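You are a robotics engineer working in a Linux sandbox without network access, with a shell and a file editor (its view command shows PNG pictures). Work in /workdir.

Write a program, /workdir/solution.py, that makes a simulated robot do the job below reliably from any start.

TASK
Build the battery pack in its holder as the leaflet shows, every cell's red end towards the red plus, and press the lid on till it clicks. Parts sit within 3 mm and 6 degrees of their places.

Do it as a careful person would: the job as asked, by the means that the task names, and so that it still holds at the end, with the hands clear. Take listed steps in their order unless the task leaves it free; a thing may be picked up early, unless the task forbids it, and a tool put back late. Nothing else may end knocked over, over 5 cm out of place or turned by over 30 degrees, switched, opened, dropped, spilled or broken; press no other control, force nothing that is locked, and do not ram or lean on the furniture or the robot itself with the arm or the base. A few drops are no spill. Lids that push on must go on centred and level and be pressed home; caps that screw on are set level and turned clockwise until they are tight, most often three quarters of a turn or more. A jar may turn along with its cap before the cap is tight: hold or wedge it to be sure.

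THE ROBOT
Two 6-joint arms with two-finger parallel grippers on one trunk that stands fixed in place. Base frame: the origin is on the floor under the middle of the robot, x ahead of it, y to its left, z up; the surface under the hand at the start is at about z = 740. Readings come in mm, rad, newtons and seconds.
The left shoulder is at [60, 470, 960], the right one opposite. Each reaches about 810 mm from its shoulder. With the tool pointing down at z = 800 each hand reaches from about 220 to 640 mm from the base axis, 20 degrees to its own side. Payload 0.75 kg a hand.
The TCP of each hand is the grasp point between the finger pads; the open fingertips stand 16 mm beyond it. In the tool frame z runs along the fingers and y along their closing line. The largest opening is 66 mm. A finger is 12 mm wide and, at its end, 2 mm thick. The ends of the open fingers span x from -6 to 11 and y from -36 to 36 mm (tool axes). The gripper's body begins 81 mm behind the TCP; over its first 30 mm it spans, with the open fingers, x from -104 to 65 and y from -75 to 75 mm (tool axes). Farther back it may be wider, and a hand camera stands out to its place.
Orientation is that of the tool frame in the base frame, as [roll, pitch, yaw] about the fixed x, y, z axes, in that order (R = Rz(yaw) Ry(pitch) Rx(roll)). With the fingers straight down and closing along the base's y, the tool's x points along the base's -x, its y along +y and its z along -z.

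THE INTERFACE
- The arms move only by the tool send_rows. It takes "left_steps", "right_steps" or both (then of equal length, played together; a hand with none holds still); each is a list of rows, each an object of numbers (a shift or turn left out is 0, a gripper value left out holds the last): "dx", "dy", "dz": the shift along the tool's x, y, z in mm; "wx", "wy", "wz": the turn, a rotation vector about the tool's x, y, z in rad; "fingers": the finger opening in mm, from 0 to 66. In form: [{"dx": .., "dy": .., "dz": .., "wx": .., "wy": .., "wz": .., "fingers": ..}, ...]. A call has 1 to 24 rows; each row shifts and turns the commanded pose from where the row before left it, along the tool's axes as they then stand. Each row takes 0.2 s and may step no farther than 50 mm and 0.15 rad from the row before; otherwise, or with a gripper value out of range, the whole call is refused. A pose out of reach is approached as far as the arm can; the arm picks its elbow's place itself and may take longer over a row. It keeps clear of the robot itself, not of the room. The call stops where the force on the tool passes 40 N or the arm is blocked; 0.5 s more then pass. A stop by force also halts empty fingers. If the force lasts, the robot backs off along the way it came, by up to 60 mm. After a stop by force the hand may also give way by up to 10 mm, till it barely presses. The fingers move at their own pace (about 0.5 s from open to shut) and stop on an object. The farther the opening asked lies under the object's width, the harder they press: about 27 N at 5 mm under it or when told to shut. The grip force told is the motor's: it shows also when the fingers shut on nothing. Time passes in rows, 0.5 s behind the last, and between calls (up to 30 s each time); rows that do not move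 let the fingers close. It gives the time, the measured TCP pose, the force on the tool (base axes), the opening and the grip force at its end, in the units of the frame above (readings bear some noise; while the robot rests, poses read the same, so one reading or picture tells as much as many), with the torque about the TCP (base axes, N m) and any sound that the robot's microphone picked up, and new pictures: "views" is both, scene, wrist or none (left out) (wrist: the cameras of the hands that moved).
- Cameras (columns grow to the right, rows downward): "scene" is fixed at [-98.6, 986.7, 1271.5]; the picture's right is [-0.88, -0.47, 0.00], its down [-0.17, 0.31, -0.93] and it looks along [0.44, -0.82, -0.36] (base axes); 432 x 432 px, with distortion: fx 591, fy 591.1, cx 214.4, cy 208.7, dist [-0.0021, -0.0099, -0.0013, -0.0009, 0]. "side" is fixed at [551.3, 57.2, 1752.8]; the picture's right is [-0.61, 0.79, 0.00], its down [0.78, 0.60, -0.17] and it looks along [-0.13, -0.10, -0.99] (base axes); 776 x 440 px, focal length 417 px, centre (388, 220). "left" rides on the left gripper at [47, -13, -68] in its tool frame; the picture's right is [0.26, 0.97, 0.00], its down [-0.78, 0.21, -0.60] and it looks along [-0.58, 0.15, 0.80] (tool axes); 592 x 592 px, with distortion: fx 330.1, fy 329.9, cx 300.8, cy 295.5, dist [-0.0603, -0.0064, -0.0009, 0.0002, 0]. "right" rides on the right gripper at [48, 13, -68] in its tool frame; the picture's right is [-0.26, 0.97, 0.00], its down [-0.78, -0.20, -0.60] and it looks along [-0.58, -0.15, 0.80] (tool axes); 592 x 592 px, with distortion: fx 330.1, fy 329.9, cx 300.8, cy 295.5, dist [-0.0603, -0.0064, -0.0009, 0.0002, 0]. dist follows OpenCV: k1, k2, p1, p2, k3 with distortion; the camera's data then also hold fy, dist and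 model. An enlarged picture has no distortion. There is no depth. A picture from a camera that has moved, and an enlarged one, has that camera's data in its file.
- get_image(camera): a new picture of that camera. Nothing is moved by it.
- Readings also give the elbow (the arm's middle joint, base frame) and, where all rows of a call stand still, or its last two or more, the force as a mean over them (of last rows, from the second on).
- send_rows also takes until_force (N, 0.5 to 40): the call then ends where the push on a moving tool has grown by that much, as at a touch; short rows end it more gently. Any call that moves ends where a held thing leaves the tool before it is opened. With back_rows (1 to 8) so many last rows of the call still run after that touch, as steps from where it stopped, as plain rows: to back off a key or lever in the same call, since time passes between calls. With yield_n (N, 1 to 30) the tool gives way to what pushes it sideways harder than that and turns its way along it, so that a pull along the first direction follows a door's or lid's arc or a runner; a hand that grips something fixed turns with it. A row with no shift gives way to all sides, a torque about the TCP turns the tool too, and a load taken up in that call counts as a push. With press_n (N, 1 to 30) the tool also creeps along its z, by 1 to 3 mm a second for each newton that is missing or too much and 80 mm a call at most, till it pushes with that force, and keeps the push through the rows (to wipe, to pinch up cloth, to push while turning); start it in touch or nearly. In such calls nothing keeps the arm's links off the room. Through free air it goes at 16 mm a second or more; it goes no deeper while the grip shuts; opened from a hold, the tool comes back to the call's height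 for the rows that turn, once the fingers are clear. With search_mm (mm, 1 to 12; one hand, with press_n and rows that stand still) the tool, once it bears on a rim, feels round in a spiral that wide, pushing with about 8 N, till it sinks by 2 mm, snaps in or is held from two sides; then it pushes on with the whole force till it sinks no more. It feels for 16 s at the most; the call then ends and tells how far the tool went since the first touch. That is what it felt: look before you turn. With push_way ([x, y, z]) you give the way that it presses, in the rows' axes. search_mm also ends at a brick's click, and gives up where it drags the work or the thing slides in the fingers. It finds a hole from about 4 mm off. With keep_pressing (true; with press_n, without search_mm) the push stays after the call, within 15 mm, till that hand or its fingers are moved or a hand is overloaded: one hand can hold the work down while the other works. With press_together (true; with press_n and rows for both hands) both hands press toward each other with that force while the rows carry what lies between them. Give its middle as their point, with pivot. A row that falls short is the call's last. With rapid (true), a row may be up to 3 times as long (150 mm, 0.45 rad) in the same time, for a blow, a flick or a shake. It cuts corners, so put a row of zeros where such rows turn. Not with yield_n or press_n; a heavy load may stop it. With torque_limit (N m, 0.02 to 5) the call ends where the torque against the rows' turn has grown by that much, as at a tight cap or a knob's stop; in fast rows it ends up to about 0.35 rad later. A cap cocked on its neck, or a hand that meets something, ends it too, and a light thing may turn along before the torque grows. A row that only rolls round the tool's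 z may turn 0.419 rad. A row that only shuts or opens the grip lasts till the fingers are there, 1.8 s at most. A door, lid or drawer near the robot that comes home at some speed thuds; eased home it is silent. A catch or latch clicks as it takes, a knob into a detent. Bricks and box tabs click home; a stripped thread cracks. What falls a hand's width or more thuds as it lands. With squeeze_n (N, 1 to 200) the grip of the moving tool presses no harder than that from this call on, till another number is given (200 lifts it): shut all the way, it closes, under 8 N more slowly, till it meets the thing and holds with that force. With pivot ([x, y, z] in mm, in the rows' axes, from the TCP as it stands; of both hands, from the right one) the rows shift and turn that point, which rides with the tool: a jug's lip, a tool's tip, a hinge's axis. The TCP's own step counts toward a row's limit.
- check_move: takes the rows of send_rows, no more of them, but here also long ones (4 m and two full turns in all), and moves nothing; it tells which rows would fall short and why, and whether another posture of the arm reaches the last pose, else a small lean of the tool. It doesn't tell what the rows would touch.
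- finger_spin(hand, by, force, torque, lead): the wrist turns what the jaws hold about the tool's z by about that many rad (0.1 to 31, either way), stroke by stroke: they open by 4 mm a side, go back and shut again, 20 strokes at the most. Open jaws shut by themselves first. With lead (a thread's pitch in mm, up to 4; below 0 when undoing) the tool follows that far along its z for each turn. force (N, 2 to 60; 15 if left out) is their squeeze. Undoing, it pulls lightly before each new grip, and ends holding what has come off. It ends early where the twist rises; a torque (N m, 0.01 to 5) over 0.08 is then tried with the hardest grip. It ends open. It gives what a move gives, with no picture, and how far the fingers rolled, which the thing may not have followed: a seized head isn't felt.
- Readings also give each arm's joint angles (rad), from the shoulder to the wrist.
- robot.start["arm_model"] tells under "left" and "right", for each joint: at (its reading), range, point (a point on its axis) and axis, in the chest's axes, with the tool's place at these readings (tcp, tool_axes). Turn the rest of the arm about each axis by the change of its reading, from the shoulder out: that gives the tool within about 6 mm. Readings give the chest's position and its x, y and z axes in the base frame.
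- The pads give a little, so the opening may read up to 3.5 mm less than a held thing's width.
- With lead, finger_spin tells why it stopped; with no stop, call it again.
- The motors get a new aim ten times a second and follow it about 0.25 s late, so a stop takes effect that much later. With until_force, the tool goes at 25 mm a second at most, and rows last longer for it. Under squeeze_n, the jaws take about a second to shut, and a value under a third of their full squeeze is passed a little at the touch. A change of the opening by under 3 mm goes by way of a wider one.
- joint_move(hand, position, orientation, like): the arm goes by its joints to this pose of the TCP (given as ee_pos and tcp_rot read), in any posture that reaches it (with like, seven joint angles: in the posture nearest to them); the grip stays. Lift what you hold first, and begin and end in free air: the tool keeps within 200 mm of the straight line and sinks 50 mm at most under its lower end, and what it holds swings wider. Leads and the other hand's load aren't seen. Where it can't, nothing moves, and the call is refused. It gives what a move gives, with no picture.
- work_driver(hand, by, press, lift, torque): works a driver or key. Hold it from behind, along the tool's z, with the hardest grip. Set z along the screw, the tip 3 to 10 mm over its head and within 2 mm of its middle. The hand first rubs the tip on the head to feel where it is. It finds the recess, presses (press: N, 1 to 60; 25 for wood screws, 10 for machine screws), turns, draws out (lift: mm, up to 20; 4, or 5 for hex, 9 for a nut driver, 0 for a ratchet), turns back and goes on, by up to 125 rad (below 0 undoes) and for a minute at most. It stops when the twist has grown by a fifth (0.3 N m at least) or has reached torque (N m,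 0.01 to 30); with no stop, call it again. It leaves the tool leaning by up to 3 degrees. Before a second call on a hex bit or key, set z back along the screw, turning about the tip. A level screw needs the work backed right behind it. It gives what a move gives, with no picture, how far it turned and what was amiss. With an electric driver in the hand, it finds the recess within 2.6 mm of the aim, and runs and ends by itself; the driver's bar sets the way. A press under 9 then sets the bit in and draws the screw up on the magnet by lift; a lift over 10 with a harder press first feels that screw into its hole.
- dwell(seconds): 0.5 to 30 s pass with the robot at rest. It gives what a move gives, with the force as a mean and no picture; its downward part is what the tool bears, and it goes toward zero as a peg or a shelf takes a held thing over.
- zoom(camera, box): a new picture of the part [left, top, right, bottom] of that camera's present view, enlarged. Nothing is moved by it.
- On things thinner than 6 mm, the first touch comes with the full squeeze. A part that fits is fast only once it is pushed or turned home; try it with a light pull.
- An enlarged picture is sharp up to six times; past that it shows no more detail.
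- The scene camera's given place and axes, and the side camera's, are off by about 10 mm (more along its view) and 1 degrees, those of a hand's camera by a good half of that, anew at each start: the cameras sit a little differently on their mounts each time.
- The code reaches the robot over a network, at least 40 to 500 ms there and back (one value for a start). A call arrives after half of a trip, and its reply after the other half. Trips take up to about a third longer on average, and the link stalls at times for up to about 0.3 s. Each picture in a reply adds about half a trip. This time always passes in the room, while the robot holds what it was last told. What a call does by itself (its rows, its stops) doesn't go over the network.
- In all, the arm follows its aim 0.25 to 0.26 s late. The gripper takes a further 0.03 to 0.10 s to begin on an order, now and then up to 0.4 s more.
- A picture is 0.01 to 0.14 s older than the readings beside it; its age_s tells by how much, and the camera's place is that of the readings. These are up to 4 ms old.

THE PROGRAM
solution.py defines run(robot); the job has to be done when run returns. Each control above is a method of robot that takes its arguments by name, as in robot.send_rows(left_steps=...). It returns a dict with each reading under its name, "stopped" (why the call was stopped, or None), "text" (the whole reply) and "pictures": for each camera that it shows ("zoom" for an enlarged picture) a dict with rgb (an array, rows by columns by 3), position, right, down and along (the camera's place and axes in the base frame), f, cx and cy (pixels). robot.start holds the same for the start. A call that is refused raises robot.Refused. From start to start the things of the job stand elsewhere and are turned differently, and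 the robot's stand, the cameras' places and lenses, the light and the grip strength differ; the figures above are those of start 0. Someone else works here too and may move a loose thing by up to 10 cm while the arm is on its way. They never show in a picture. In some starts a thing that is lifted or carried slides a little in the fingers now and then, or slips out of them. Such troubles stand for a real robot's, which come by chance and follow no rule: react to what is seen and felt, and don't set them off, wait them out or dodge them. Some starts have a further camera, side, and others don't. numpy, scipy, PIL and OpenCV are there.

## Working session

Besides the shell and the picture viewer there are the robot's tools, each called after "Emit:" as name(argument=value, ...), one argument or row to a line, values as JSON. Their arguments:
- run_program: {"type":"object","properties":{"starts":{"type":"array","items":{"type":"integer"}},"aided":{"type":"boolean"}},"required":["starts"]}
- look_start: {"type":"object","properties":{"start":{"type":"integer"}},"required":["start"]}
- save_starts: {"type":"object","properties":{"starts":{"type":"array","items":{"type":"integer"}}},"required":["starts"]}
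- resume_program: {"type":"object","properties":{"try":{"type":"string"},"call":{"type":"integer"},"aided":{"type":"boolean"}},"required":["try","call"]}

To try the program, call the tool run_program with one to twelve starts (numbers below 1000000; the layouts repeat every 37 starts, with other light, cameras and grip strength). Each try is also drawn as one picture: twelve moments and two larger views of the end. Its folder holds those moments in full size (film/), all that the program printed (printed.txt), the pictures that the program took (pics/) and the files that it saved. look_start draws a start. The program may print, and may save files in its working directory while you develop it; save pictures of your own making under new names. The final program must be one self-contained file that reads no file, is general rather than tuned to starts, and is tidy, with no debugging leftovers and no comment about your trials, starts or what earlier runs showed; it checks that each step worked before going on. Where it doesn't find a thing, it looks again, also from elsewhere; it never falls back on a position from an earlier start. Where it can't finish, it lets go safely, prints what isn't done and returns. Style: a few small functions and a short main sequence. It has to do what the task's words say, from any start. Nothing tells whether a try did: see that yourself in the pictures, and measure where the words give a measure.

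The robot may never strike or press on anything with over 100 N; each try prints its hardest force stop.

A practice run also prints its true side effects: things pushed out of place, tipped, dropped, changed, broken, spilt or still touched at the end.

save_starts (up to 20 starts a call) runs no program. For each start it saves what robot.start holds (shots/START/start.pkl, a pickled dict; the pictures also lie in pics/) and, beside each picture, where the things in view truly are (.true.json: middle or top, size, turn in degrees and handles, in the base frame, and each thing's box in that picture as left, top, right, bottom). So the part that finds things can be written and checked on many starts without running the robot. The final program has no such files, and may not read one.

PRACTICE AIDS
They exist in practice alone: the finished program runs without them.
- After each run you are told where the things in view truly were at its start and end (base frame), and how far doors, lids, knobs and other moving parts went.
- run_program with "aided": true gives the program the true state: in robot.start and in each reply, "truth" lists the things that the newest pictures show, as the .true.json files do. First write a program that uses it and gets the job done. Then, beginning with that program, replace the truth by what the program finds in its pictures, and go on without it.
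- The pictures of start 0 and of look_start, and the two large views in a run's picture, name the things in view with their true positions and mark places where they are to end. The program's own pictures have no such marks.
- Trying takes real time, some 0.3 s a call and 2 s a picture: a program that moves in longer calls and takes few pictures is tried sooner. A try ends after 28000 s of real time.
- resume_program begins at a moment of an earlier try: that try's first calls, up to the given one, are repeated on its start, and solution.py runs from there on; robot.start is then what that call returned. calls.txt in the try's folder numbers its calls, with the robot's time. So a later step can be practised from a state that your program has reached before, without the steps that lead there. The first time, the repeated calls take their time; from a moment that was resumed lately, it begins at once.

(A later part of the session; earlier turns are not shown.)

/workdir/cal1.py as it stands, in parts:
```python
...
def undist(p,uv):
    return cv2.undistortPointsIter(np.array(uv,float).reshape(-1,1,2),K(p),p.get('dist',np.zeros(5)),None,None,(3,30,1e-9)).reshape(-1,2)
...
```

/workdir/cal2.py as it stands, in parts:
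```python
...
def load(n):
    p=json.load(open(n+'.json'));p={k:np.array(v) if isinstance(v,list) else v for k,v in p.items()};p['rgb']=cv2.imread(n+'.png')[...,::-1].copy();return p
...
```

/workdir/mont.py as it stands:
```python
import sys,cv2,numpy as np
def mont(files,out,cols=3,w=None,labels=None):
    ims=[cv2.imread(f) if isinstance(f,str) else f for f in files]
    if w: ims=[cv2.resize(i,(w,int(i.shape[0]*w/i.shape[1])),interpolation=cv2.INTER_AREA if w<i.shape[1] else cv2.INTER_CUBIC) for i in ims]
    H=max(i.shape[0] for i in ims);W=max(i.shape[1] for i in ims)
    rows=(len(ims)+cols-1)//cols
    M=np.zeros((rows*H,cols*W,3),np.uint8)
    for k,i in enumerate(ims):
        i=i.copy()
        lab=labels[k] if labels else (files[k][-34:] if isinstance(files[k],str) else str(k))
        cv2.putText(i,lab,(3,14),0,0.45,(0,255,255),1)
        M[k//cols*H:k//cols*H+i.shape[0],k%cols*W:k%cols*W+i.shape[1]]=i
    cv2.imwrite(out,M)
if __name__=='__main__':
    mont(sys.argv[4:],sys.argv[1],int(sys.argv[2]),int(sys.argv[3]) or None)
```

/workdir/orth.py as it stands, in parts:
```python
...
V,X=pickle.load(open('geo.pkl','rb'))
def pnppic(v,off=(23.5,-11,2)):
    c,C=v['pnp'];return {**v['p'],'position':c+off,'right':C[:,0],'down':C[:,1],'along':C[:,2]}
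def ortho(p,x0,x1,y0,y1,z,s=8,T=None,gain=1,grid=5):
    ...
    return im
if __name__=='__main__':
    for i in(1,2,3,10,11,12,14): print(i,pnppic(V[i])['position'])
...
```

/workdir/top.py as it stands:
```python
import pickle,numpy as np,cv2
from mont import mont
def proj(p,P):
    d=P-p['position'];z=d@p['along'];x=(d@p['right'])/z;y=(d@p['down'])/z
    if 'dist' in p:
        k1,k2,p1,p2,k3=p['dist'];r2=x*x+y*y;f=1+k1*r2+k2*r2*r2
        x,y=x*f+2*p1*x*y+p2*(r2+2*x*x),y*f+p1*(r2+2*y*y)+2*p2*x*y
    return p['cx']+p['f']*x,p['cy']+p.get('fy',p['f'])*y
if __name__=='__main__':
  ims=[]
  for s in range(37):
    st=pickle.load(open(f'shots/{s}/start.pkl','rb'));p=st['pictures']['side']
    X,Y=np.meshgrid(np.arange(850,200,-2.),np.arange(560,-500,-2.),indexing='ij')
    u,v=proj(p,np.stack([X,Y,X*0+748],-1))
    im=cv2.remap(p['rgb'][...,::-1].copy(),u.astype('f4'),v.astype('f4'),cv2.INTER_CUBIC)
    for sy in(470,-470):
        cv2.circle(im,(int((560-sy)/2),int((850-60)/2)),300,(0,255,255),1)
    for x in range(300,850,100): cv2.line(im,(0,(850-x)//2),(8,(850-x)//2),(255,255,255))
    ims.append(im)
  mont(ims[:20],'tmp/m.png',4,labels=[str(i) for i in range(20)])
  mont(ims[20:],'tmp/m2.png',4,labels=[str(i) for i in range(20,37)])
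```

View /workdir/tmp/m.png

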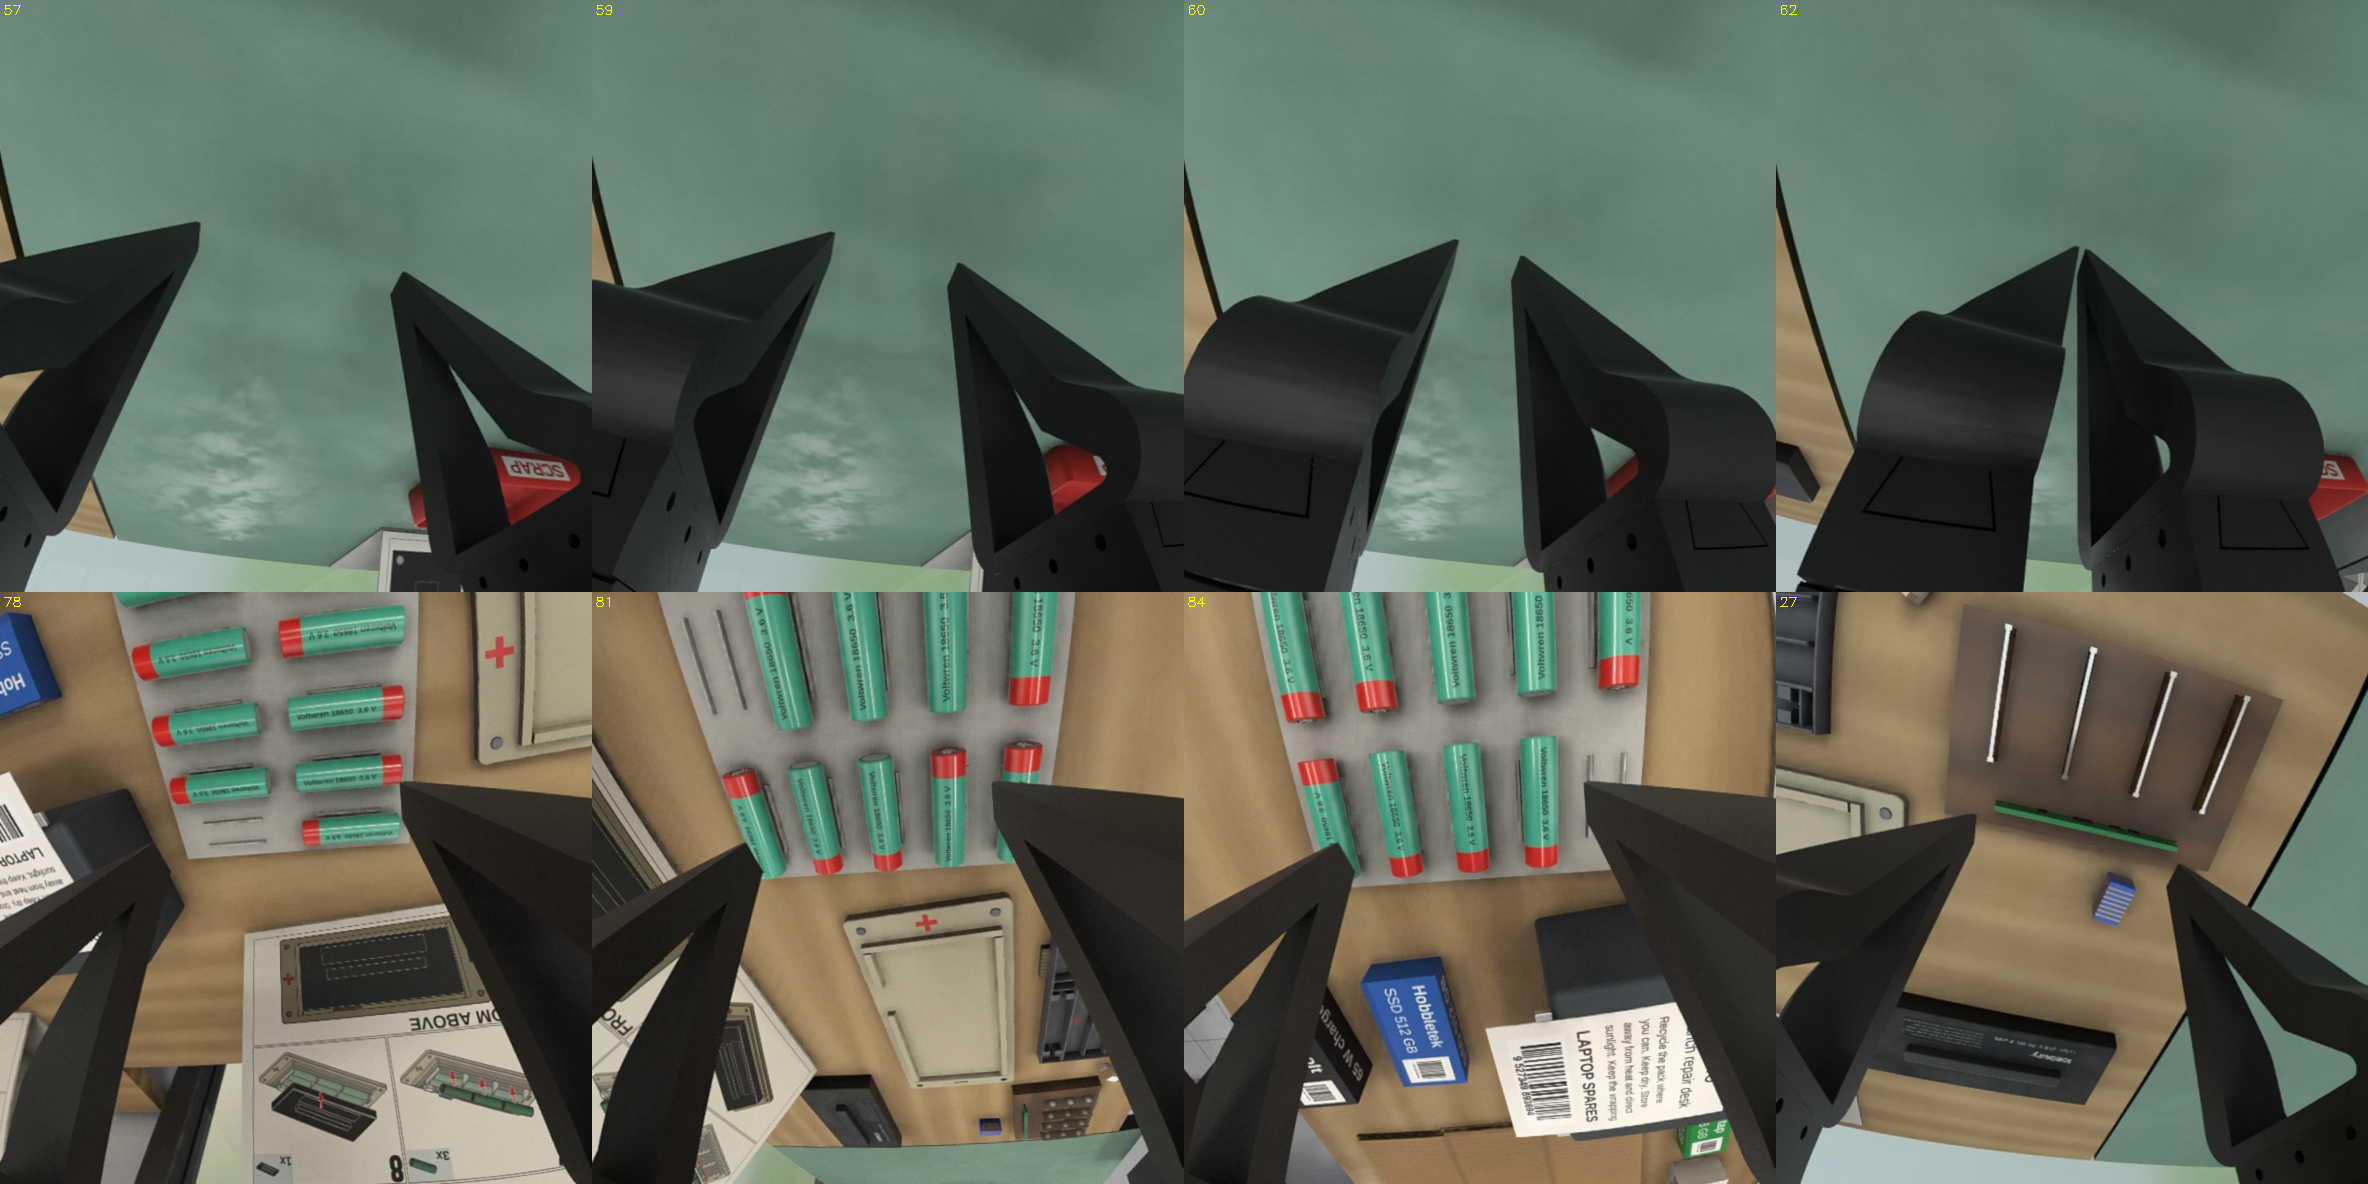

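```bash
cd /workdir; cat > lay.py <<'E'
import pickle,json,numpy as np,cv2,glob
from top import proj
from mont import mont
from kin import *
out={};ims=[]
for s in range(37):
    st=pickle.load(open(f'shots/{s}/start.pkl','rb'));p=dict(st['pictures']['side'])
    T=json.load(open(f'shots/{s}/pics/000_side.true.json'))['things'];U=[t for t in T if 'box' in t]
    P=np.array([t['centre'] for t in U]);B=np.array([[(t['box'][0]+t['box'][2])/2,(t['box'][1]+t['box'][3])/2] for t in U])
    e=np.array(proj(p,P)).T-B
    p['cx']-=np.median(e[:,0]);p['cy']-=np.median(e[:,1])
    X,Y=np.meshgrid(np.arange(900,200,-1.),np.arange(620,-560,-1.),indexing='ij')
    u,v=proj(p,np.stack([X,Y,X*0+752],-1))
    im=cv2.remap(p['rgb'][...,::-1].copy(),u.astype('f4'),v.astype('f4'),cv2.INTER_CUBIC)
    g=im.astype('f4')+1;V=g.max(2);tb=np.median(V[300:600,300:900])
    m=cv2.morphologyEx(((V<0.5*tb)&(g[...,2]-g[...,0]<0.2*V+4)).astype('u1'),cv2.MORPH_CLOSE,np.ones((9,9)))
    m=cv2.morphologyEx(m,cv2.MORPH_OPEN,np.ones((21,21)))
    best=None
    for c in cv2.findContours(m,cv2.RETR_EXTERNAL,cv2.CHAIN_APPROX_NONE)[0]:
        (cx,cy),(w,h),a=cv2.minAreaRect(c)
        if w<h:w,h,a=h,w,a+90
        sc=abs(w-216)+abs(h-92)
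        if 620-cx>100 and 900-cy>480 and (best is None or sc<best[0]): best=(sc,900-cy,620-cx,(-a)%180-90,((cx,cy),(w,h),a))
    ch=(g[...,2]-g[...,1])/V;ct=np.median(ch[300:600,300:900]);hm=((ch<ct*.55)&(ch>-.05)&(V>.7*tb)&(V<1.3*tb)).astype('f4')
    r=cv2.blur(hm,(275,120))-1.1*cv2.blur(hm,(305,136));r[:320]=-1;r[480:]=-1;r[:,:470]=-1;r[:,770:]=-1;cy,cx=np.unravel_index(r.argmax(),r.shape)
    cv2.rectangle(im,(cx-137,cy-60),(cx+137,cy+60),(0,0,255),3)
    if best: cv2.drawContours(im,[cv2.boxPoints(best[4]).astype(int)],0,(0,0,255),3)
    out[s]=dict(holder=(900-cy,620-cx),lid=best and best[1:4],things=T)
    print(s,'H',900-cy,620-cx,'L',best and np.round(best[:4]).astype(int),end=' | ')
    ims.append(im)
pickle.dump(out,open('lay.pkl','wb'))
mont(ims,'tmp/m.png',5,380,labels=[str(i) for i in range(37)])
E
python3 lay.py
```

```text
0 H 504 -9 L [  8 677 233 -34] | 1 H 554 44 L [155 849 324 -89] | 2 H 553 -149 L [  9 716 283 -33] | 3 H 503 -109 L [ 15 669 227 -76] | 4 H 554 93 L [ 12 647 440  73] | 5 H 553 42 L [ 27 729 412 -42] | 6 H 505 38 L [110 790 375   0] | 7 H 441 -147 L [238 694 324 -90] | 8 H 496 -121 L [ 19 739 361  13] | 9 H 454 -60 L [ 22 685 238  35] | 10 H 515 -2 L [ 71 672 200  11] | 11 H 455 -60 L [115 655 146  67] | 12 H 577 -1 L [ 22 639 324  64] | 13 H 505 -10 L [  4 690 257 -37] | 14 H 553 91 L [ 16 753 327 -26] | 15 H 452 -59 L [ 10 619 204 -10] | 16 H 445 -149 L [ 23 703 214   1] | 17 H 438 -149 L [ 17 633 348 -24] | 18 H 573 -101 L [  9 713 424  79] | 19 H 455 61 L [ 14 691 230  87] | 20 H 504 -111 L [ 13 742 208 -68] | 21 H 455 40 L [874 726 202 -90] | 22 H 504 -10 L [ 16 689 232  60] | 23 H 453 -104 L [ 27 659 245  25] | 24 H 456 -110 L [ 16 662 122 -20] | 25 H 504 -62 L [ 14 713 153  51] | 26 H 452 -8 L [ 11 653 171  -6] | 27 H 457 -56 L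 [ 17 657 200  65] | 28 H 456 -114 L [ 35 714 213  20] | 29 H 506 -8 L [ 23 713 288  70] | 30 H 454 39 L [ 16 605 384  67] | 31 H 452 -11 L [ 21 670 264 -90] | 32 H 504 -112 L [ 29 705 165  77] | 33 H 554 -60 L [  9 723 186 -89] | 34 H 504 88 L [ 12 744 383 -90] | 35 H 502 -10 L [ 10 695 216  48] | 36 H 421 -149 L [ 23 554 366  73] | 
```

View /workdir/tmp/m.png

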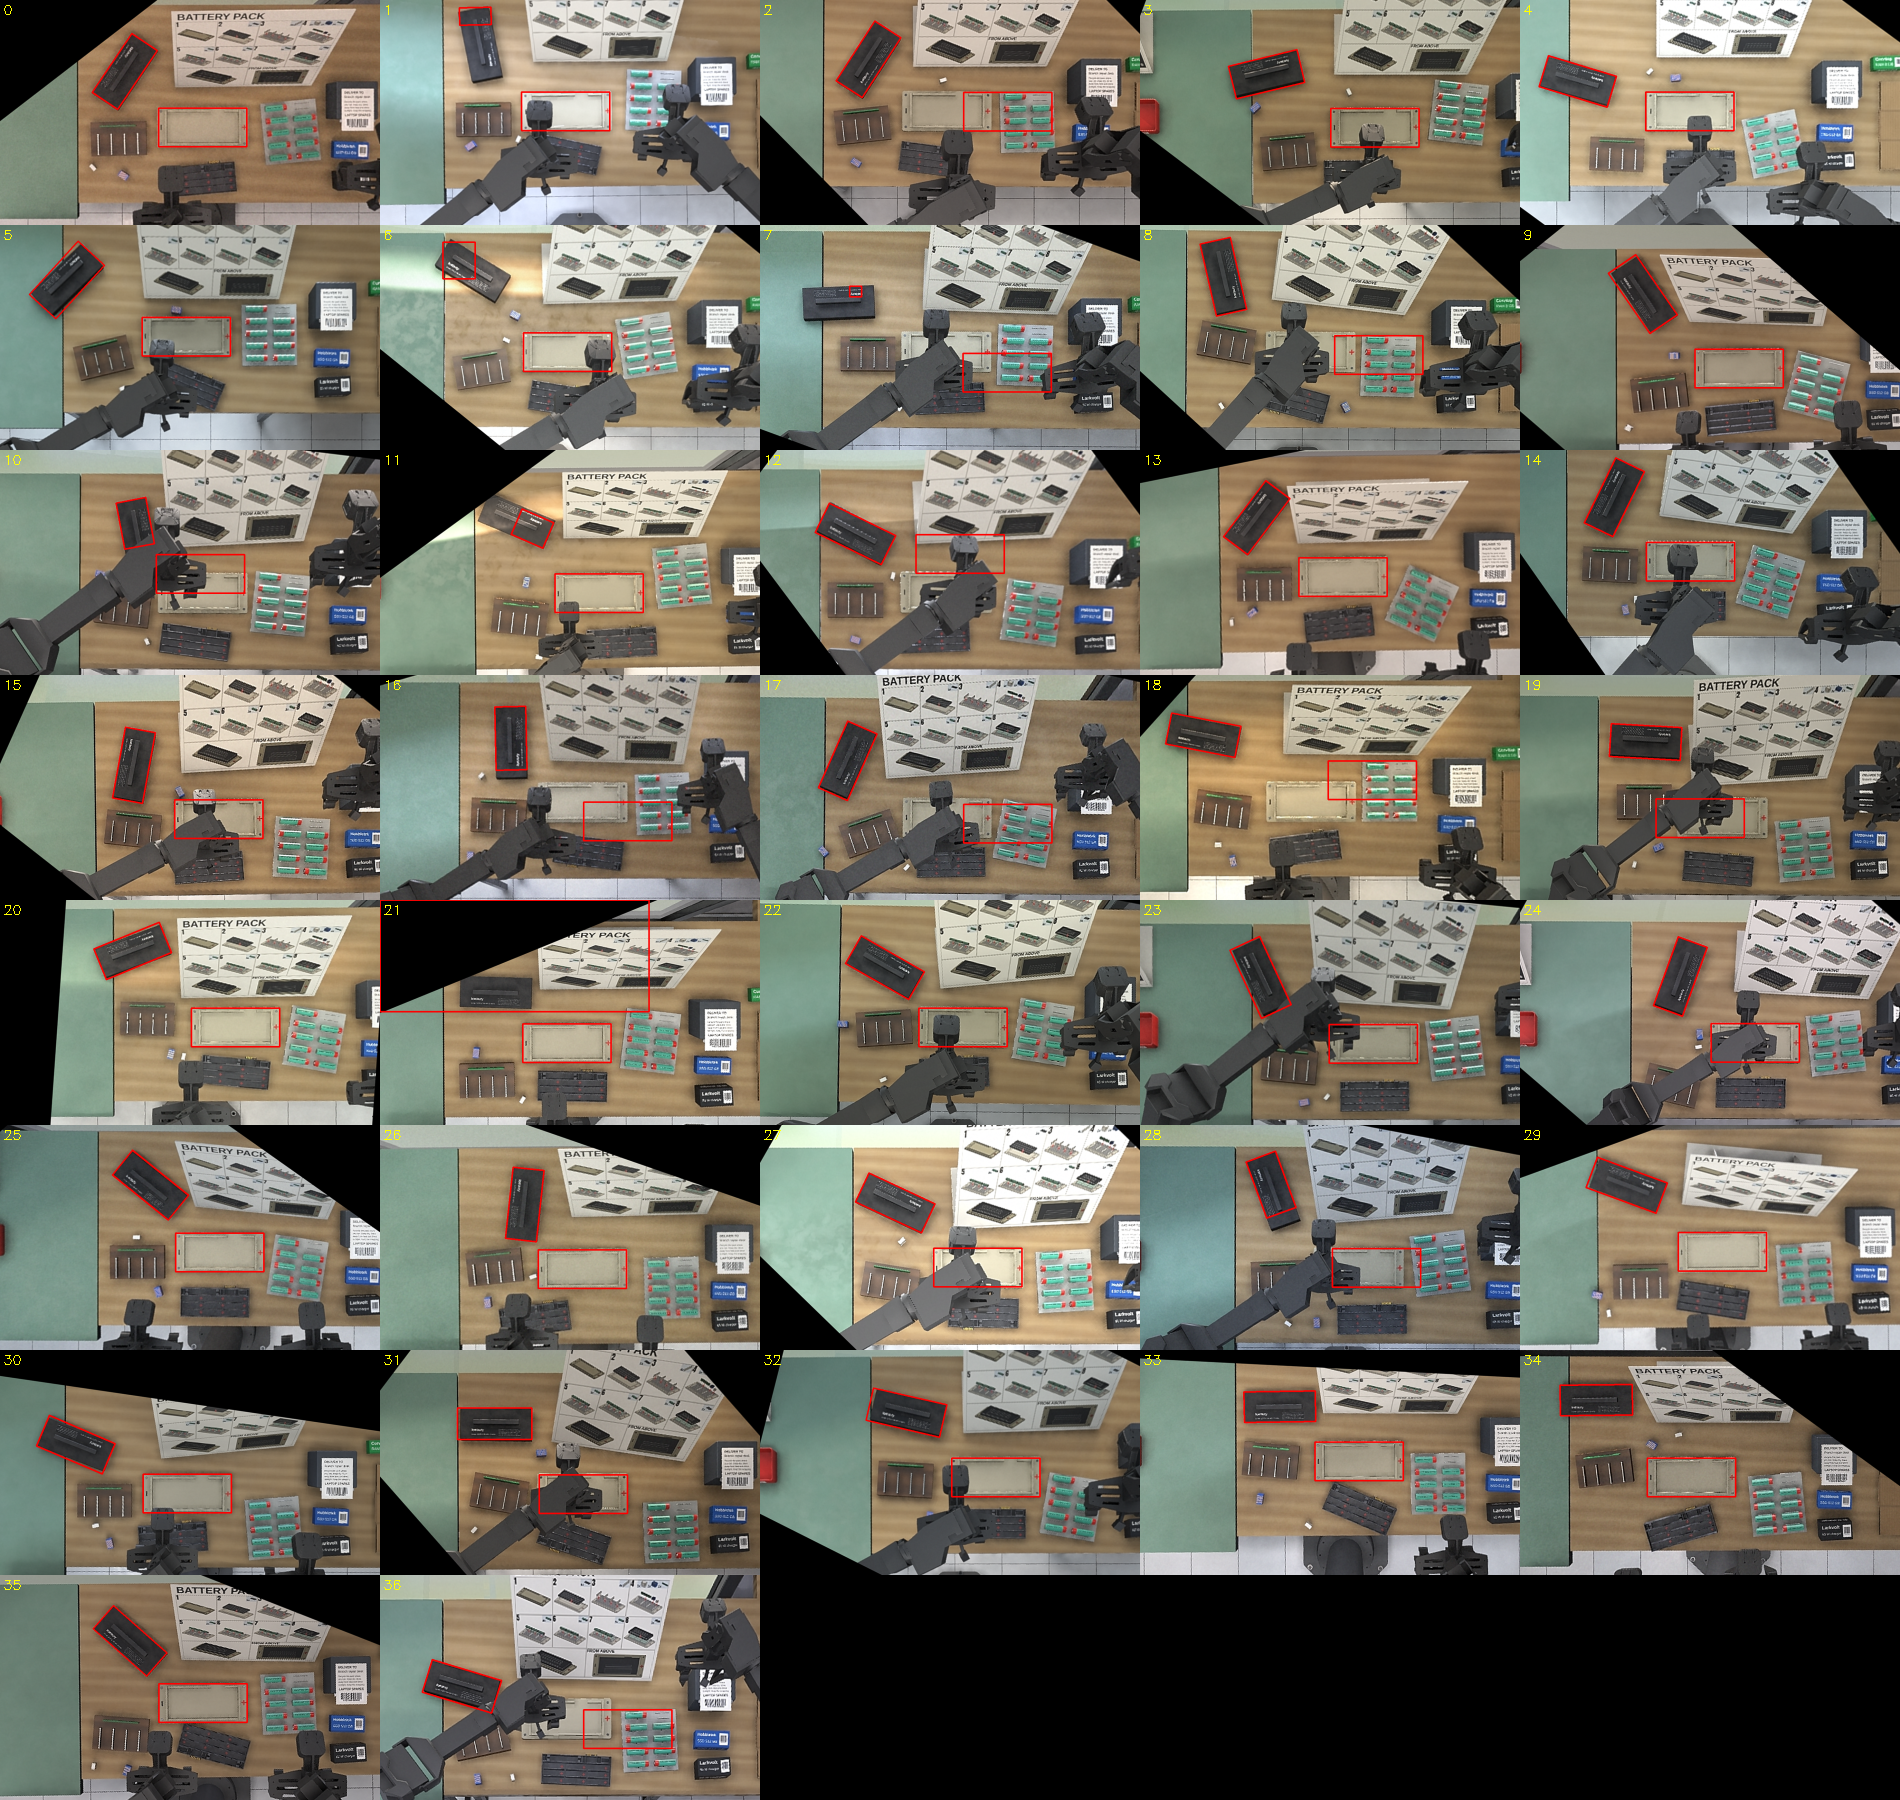

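```bash
cd /workdir; cat > sec.py <<'E'
from orth import *
def section(pics,axis,rng,a0,a1,z0,z1,s=20,T=None,seen=None):
    # lines along `axis` (0=u,1=v) over rng; section over other axis a0..a1 and z
    A,Z=np.meshgrid(a0+np.arange(int((a1-a0)*s))/s,z1-np.arange(int((z1-z0)*s))/s)
    out=np.zeros(A.shape+(3,),'f4');n=np.zeros(A.shape,'f4')
    for k,p in enumerate(pics):
        im=np.log(p['rgb'].astype('f4')+10);acc=0;c=0
        for t in np.linspace(*rng,9):
            P=np.stack([A*0+t,A,Z] if axis==0 else [A,A*0+t,Z],-1)
            if T is not None:P=P@T[:3,:3].T+T[:3,3]
            u,v=proj(p,P);ok=(u>2)&(v>2)&(u<589)&(v<589)
            acc=acc+cv2.remap(im,u.astype('f4'),v.astype('f4'),cv2.INTER_CUBIC)*ok[...,None];c=c+ok
        m=acc/np.maximum(c,1)[...,None];m=cv2.GaussianBlur(m,(0,0),1.5)
        g=np.sqrt((np.gradient(m,axis=1)**2+np.gradient(m,axis=0)**2).sum(-1))*s;ok=cv2.erode((c>=5).astype('u1'),np.ones((9,9)))
        out+=(np.tanh(g*1.2)*ok)[...,None];n+=ok
    im=np.clip((out/np.maximum(n,2)[...,None])**1.5*300,0,255).astype('u1').copy()
    for a in range(int(np.ceil(a0)),int(a1)):
        for z in range(int(np.ceil(z0)),int(z1)):
            if a%2==0 and z%2==0: cv2.circle(im,(int((a-a0)*s),int((z1-z)*s)),1,(0,0,255) if a%10 and z%10 else (0,255,255),-1)
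        if a%4==0: cv2.putText(im,str(a),(int((a-a0)*s)-10,im.shape[0]-3),0,.45,(0,255,0))
    for z in range(0,int(z1),4): cv2.putText(im,str(z),(0,int((z1-z)*s)+4),0,.45,(0,255,0))
    return im
if __name__=='__main__':
    Zs=[pnppic(V[i]) for i in(1,2,3,5,6,7,10,11,12,14,15,16)]
    W=[pnppic(V[i]) for i in(0,4,8,9,13,17,73,74,75,76,77) if 'pnp' in V[i]]
    a=section(Zs,0,(-28,-5),-52,55,-1,16,18)
    b=section(Zs,1,(27,39),0,107,-1,16,18)
    c=np.hstack([section(Zs,1,(-16,-6),-112,-96,-1,16,18),section(Zs,1,(24,29),-110,-79,-1,16,18),section(Zs,0,(-90,-86),18,48,-1,16,18),section(Zs,0,(80,94),18,48,-1,16,18)])
    d=np.hstack([section(W+Zs,0,(-80,80),-52,-36,-1,16,18),section(W+Zs,1,(-40,40),96,112,-1,16,18),section(Zs,1,(-1,1),26,42,-1,16,18),section(Zs,1,(-1,1),-42,-26,-1,16,18),section(Zs,1,(-1,1),-110,-94,-1,16,18),section(Zs,1,(24,29),0,27,-1,16,18)])
    w=min(x.shape[1] for x in(a,b,c,d));cv2.imwrite('tmp/m.png',np.vstack([x[:,:w] for x in(a,b,c,d)]))
E
python3 sec.py
```

```text
(no output)
```

View /workdir/tmp/m.png

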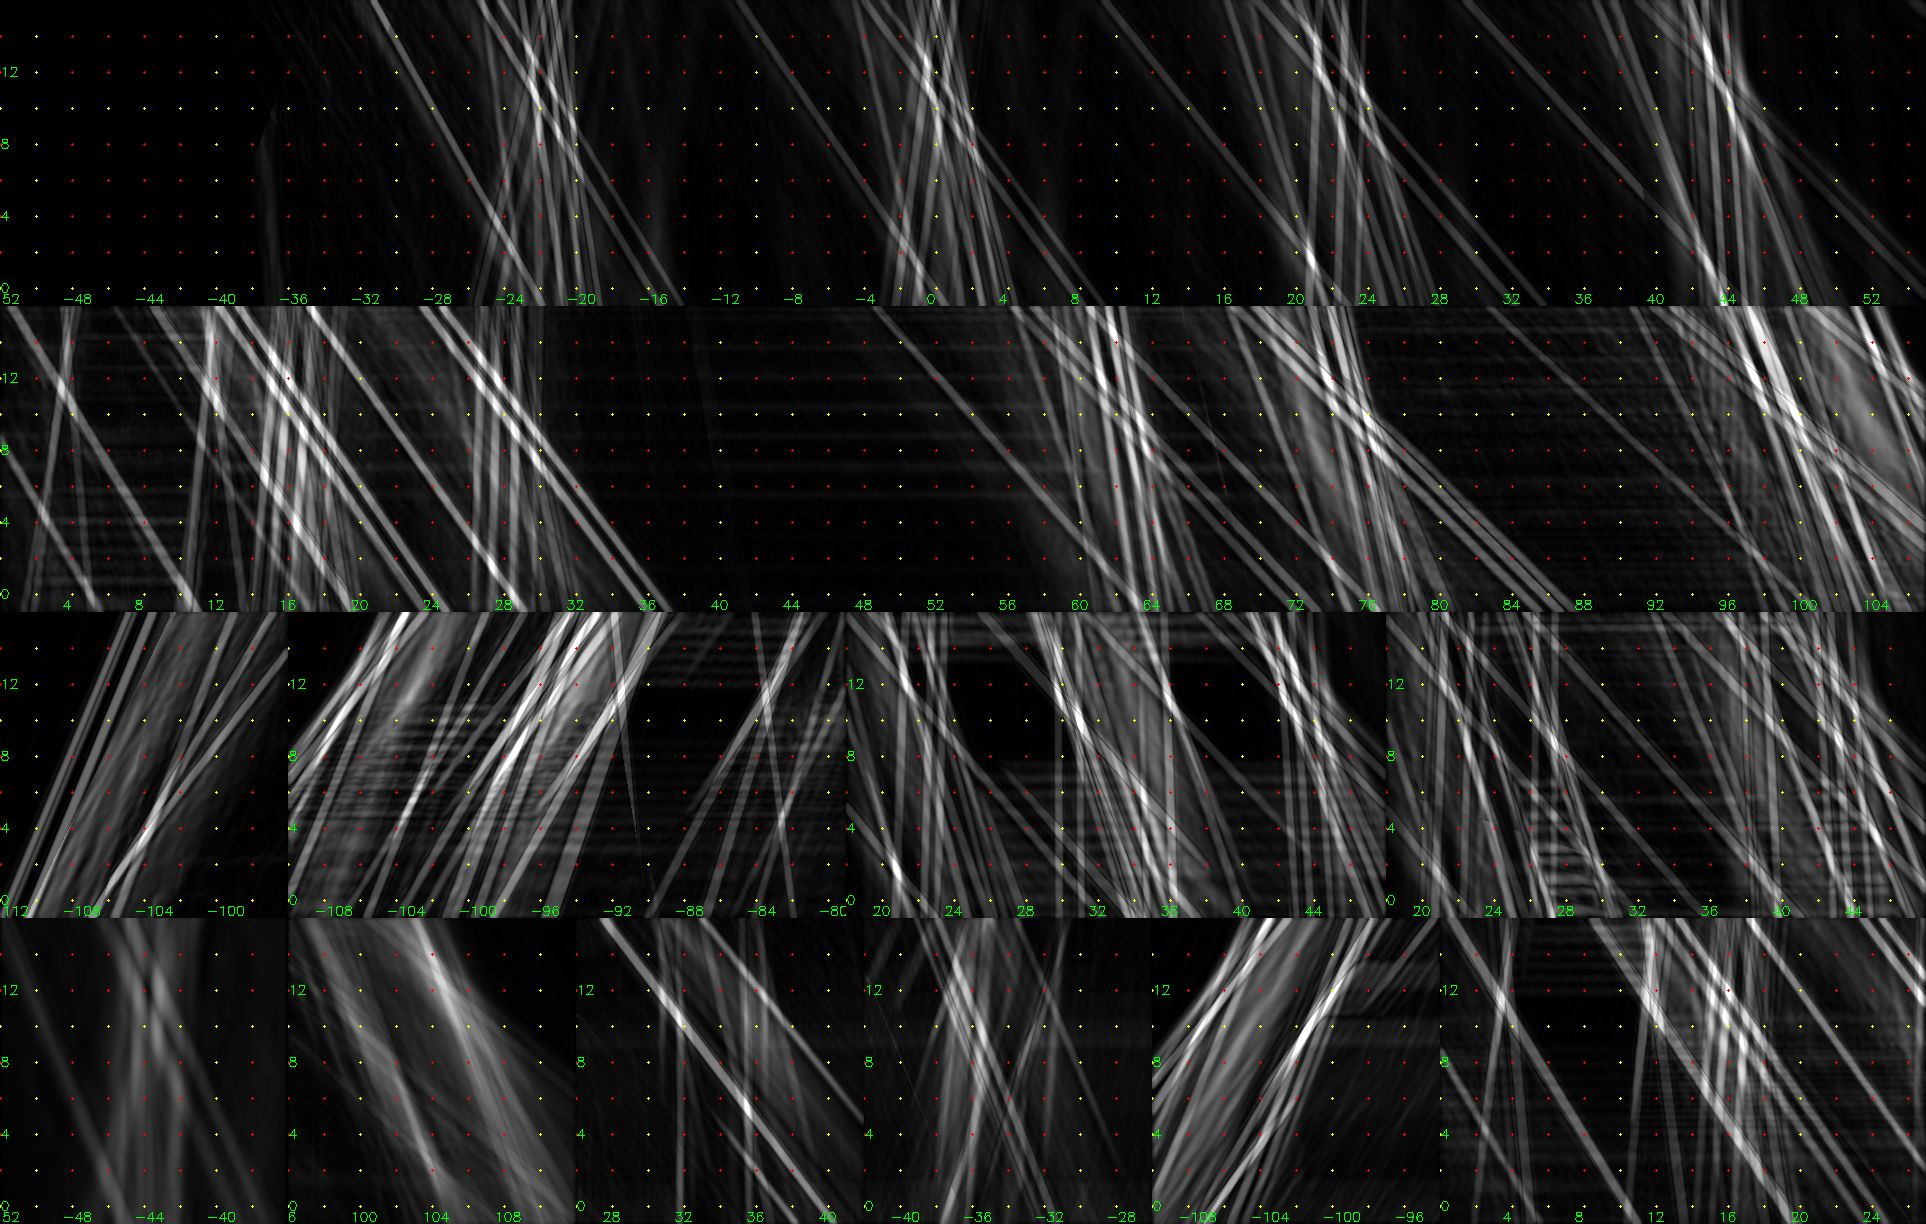

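```bash
cd /workdir; cat > t3.py <<'E'
from orth import *
from geo import M
print(X)
def tp(i):
    v=V[i];p,R=v['tool'];c=v['pic'];return {**c,'position':R.T@(c['position']-p),'right':R.T@c['right'],'down':R.T@c['down'],'along':R.T@c['along']}
A=[]
for i,s in((58,1),(58,-1),(57,1),(66,-1)):
    op=V[i]['op'];print(i,op,tp(i)['position'])
    T=np.eye(4);T[:3,:3]=[[1,0,0],[0,0,1],[0,-1,0]];T[:3,3]=[0,s*op/2,0]
    A.append(ortho(tp(i),-15,45,-25,60,0,9,T,gain=2.5))
mont(A,'tmp/m.png',4)
# outer edge planes
def plane(i,a,b,s):
    p=tp(i);x=undist(p,[a,b]);d=np.c_[x,[1,1]]@np.array([p['right'],p['down'],p['along']]);n=np.cross(*d);n/=np.linalg.norm(n)
    c=p['position']-[0,s*V[i]['op']/2,0];n=n*[1,s,1];c=c*[1,s,1];return n,n@c
P=[plane(57,(196,222),(0,262),-1),plane(59,(239,232),(63,289),-1),plane(60,(271,239),(111,303),-1),plane(62,(299,246),(189,315),-1),plane(57,(406,271),(560,373),1),plane(59,(369,263),(543,385),1),plane(60,(340,256),(496,372),1),plane(62,(311,250),(461,370),1)]
N=np.array([p[0] for p in P]);d=np.array([p[1] for p in P])
for z in(16,10,0,-10,-20,-30):
    x,r,_,_=np.linalg.lstsq(N[:,:2],d-N[:,2]*z,rcond=None);print(z,x,r)
print([V[i]['op'] for i in(57,59,60,62)])
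E
python3 t3.py
```

```text
[ 23.44 -10.98  -0.88  11.19   7.53 -15.67  -5.48 -20.87  13.04   9.82  -2.24  -6.54   3.08  -7.09  -0.86  21.31   8.77  -4.53 -63.66 -32.6   16.42  -8.41   5.29   8.11
  -1.55  -6.09  -0.39]
58 66.0 [ 56.88 -14.09 -73.66]
58 66.0 [ 56.88 -14.09 -73.66]
57 66.0 [ 56.88 -14.09 -73.66]
66 66.0 [ 39.88  16.82 -60.44]
16 [8.91 2.1 ] [0.29]
10 [10.33  4.4 ] [0.2]
0 [12.68  8.25] [0.16]
-10 [15.04 12.09] [0.25]
-20 [17.4  15.94] [0.48]
-30 [19.75 19.78] [0.83]
[66.0, 40.0, 20.1, 1.9]
```

View /workdir/tmp/m.png

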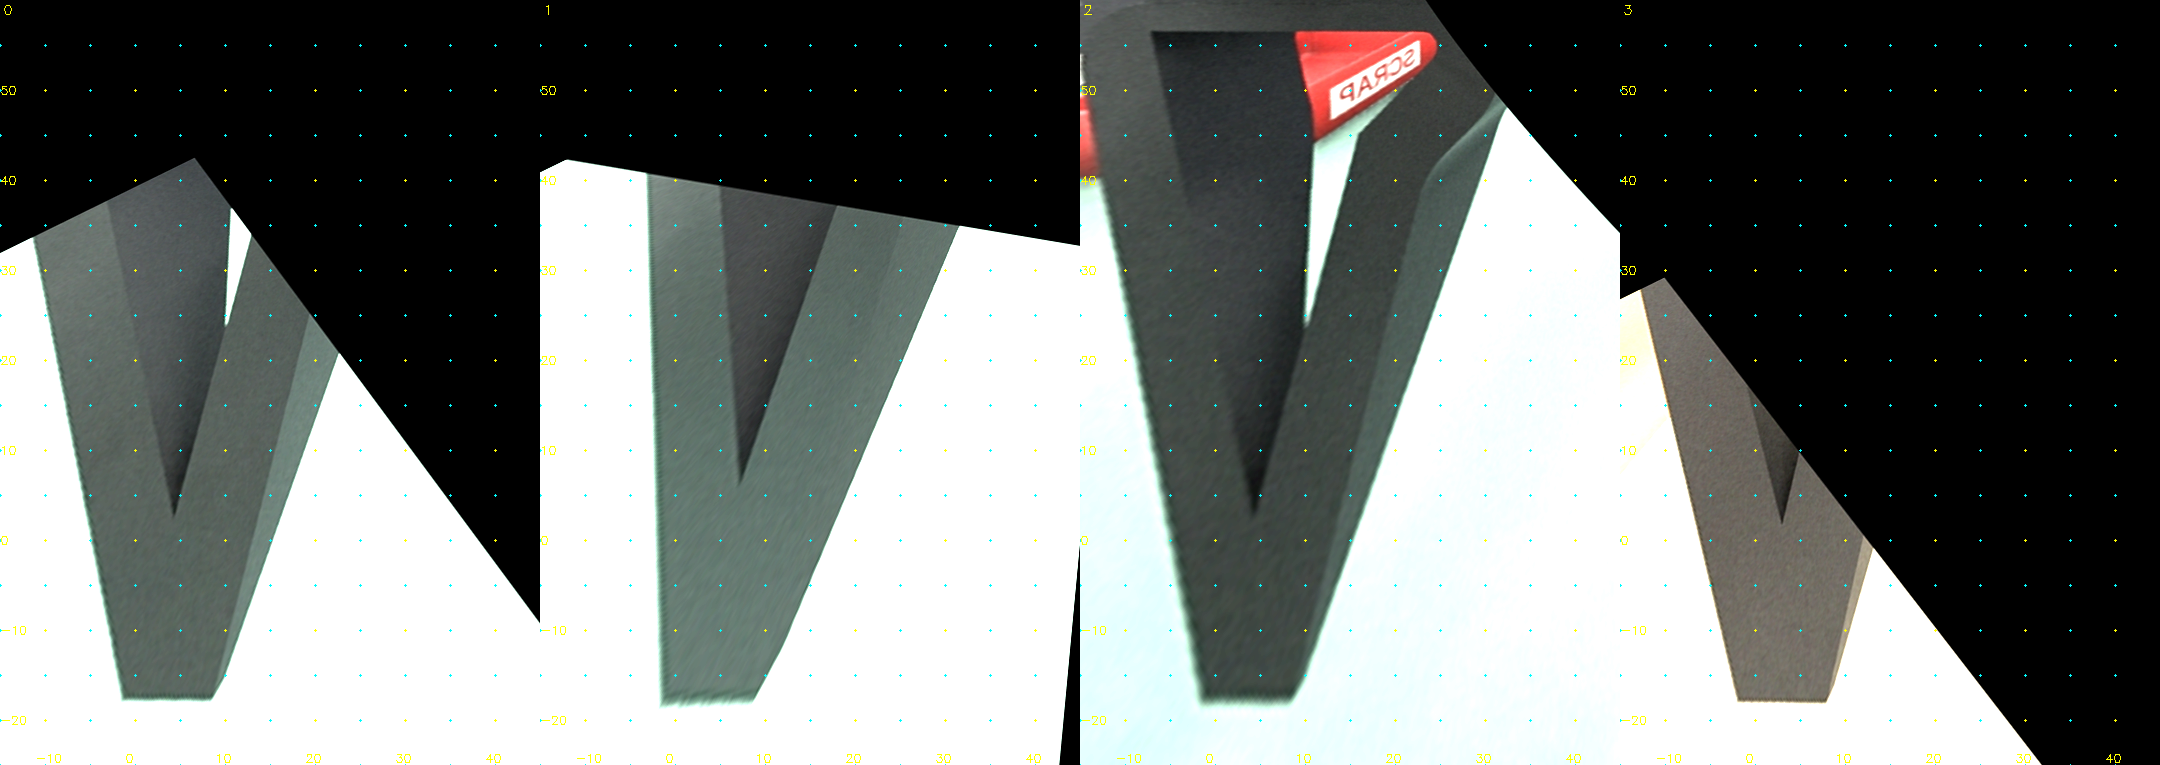

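```bash
cd /workdir; cat > t3.py <<'E'
from orth import *
from scipy.ndimage import map_coordinates as mc
def tp(i):
    v=V[i];p,R=v['tool'];c=v['pic'];return {**c,'position':R.T@(c['position']-p),'right':R.T@c['right'],'down':R.T@c['down'],'along':R.T@c['along']}
def edges(m):
    # m: tipz, xb0,xbs, xf0,xfs, y0,ys, yo0,yos
    z0=m[0];P=lambda x,xs,y,ys,z:np.array([x+xs*(z0-z),y+ys*(z0-z),z])
    return dict(back=(P(m[1],m[2],m[5],m[6],z0-2),P(m[1],m[2],m[5],m[6],-35)),tip=(np.array([m[1]+1,m[5],z0]),np.array([m[3]-1,m[5],z0])),
      outer=(P(m[9],m[4],m[7],m[8],z0-2),P(m[9],m[4],m[7],m[8],-25)))
def meas(i,s,A,B,R):
    p=tp(i);g=p['rgb'].astype('f4').sum(2);t=np.linspace(0,1,14)[:,None];P=(A+(B-A)*t+[0,V[i]['op']/2,0])*[1,s,1]
    uv=np.array(proj(p,P)).T;d=np.gradient(uv,axis=0);n=d[:,::-1]*[1,-1];n/=np.linalg.norm(n,axis=1)[:,None];o=np.arange(-R,R+.1,.25)
    Q=uv[:,None]+n[:,None]*o[:,None];pr=mc(g,[Q[...,1],Q[...,0]],order=3,mode='nearest');gr=abs(np.gradient(pr,axis=1));k=gr.argmax(1)
    ok=(gr.max(1)>8)&(uv.min(1)>3)&(uv.max(1)<588)&(k>0)&(k<len(o)-1)
    return [(i,s,t[j,0],Q[j,k[j]],n[j]) for j in range(14) if ok[j]]
for I in((57,58,59,60,61,62),(65,66,67,68,69,70)):
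  x=np.array([17.6,-1.5,-.13,8.5,.235,0,.05,1.5,.385,8.5,0,0])
  for R in(14,8,4,3):
    O=[(k,o) for i in I for s in(1,-1) for k,(A,B) in edges(x).items() for o in meas(i,s,A,B,R*(2 if V[i]['z'] else 1)) if k=='outer' or V[i]['op']>30 or (V[i]['op']>10 and s*(1 if V[i]['h']=='left' else -1)>0)]
    def res(y):
        E=edges(y);r=[]
        for k,(i,s,t,q,n) in O:
            A,B=E[k];P=(A+(B-A)*t+[0,V[i]['op']/2,0])*[1,s,1];P=P+[-y[11]*P[1],y[10],0];r.append((np.array(proj(tp(i),P))-q)@n/(1.7 if V[i]['z'] else 1))
        return np.r_[r,(y-x)*.3]
    f=least_squares(res,x,loss='cauchy',f_scale=.5);x=f.x
  print(np.round(x,3).tolist(),len(O),np.median(abs(f.fun)))
E
python3 t3.py
```

```text
[17.634, -1.269, -0.358, 8.559, 0.206, -0.121, 0.102, 1.829, 0.443, 8.553, -0.067, 0.002] 375 0.10257667010933678
[18.011, -2.336, -0.343, 8.232, 0.195, -0.065, 0.092, 1.825, 0.448, 7.619, -0.051, 0.009] 345 0.1724744509074699
```

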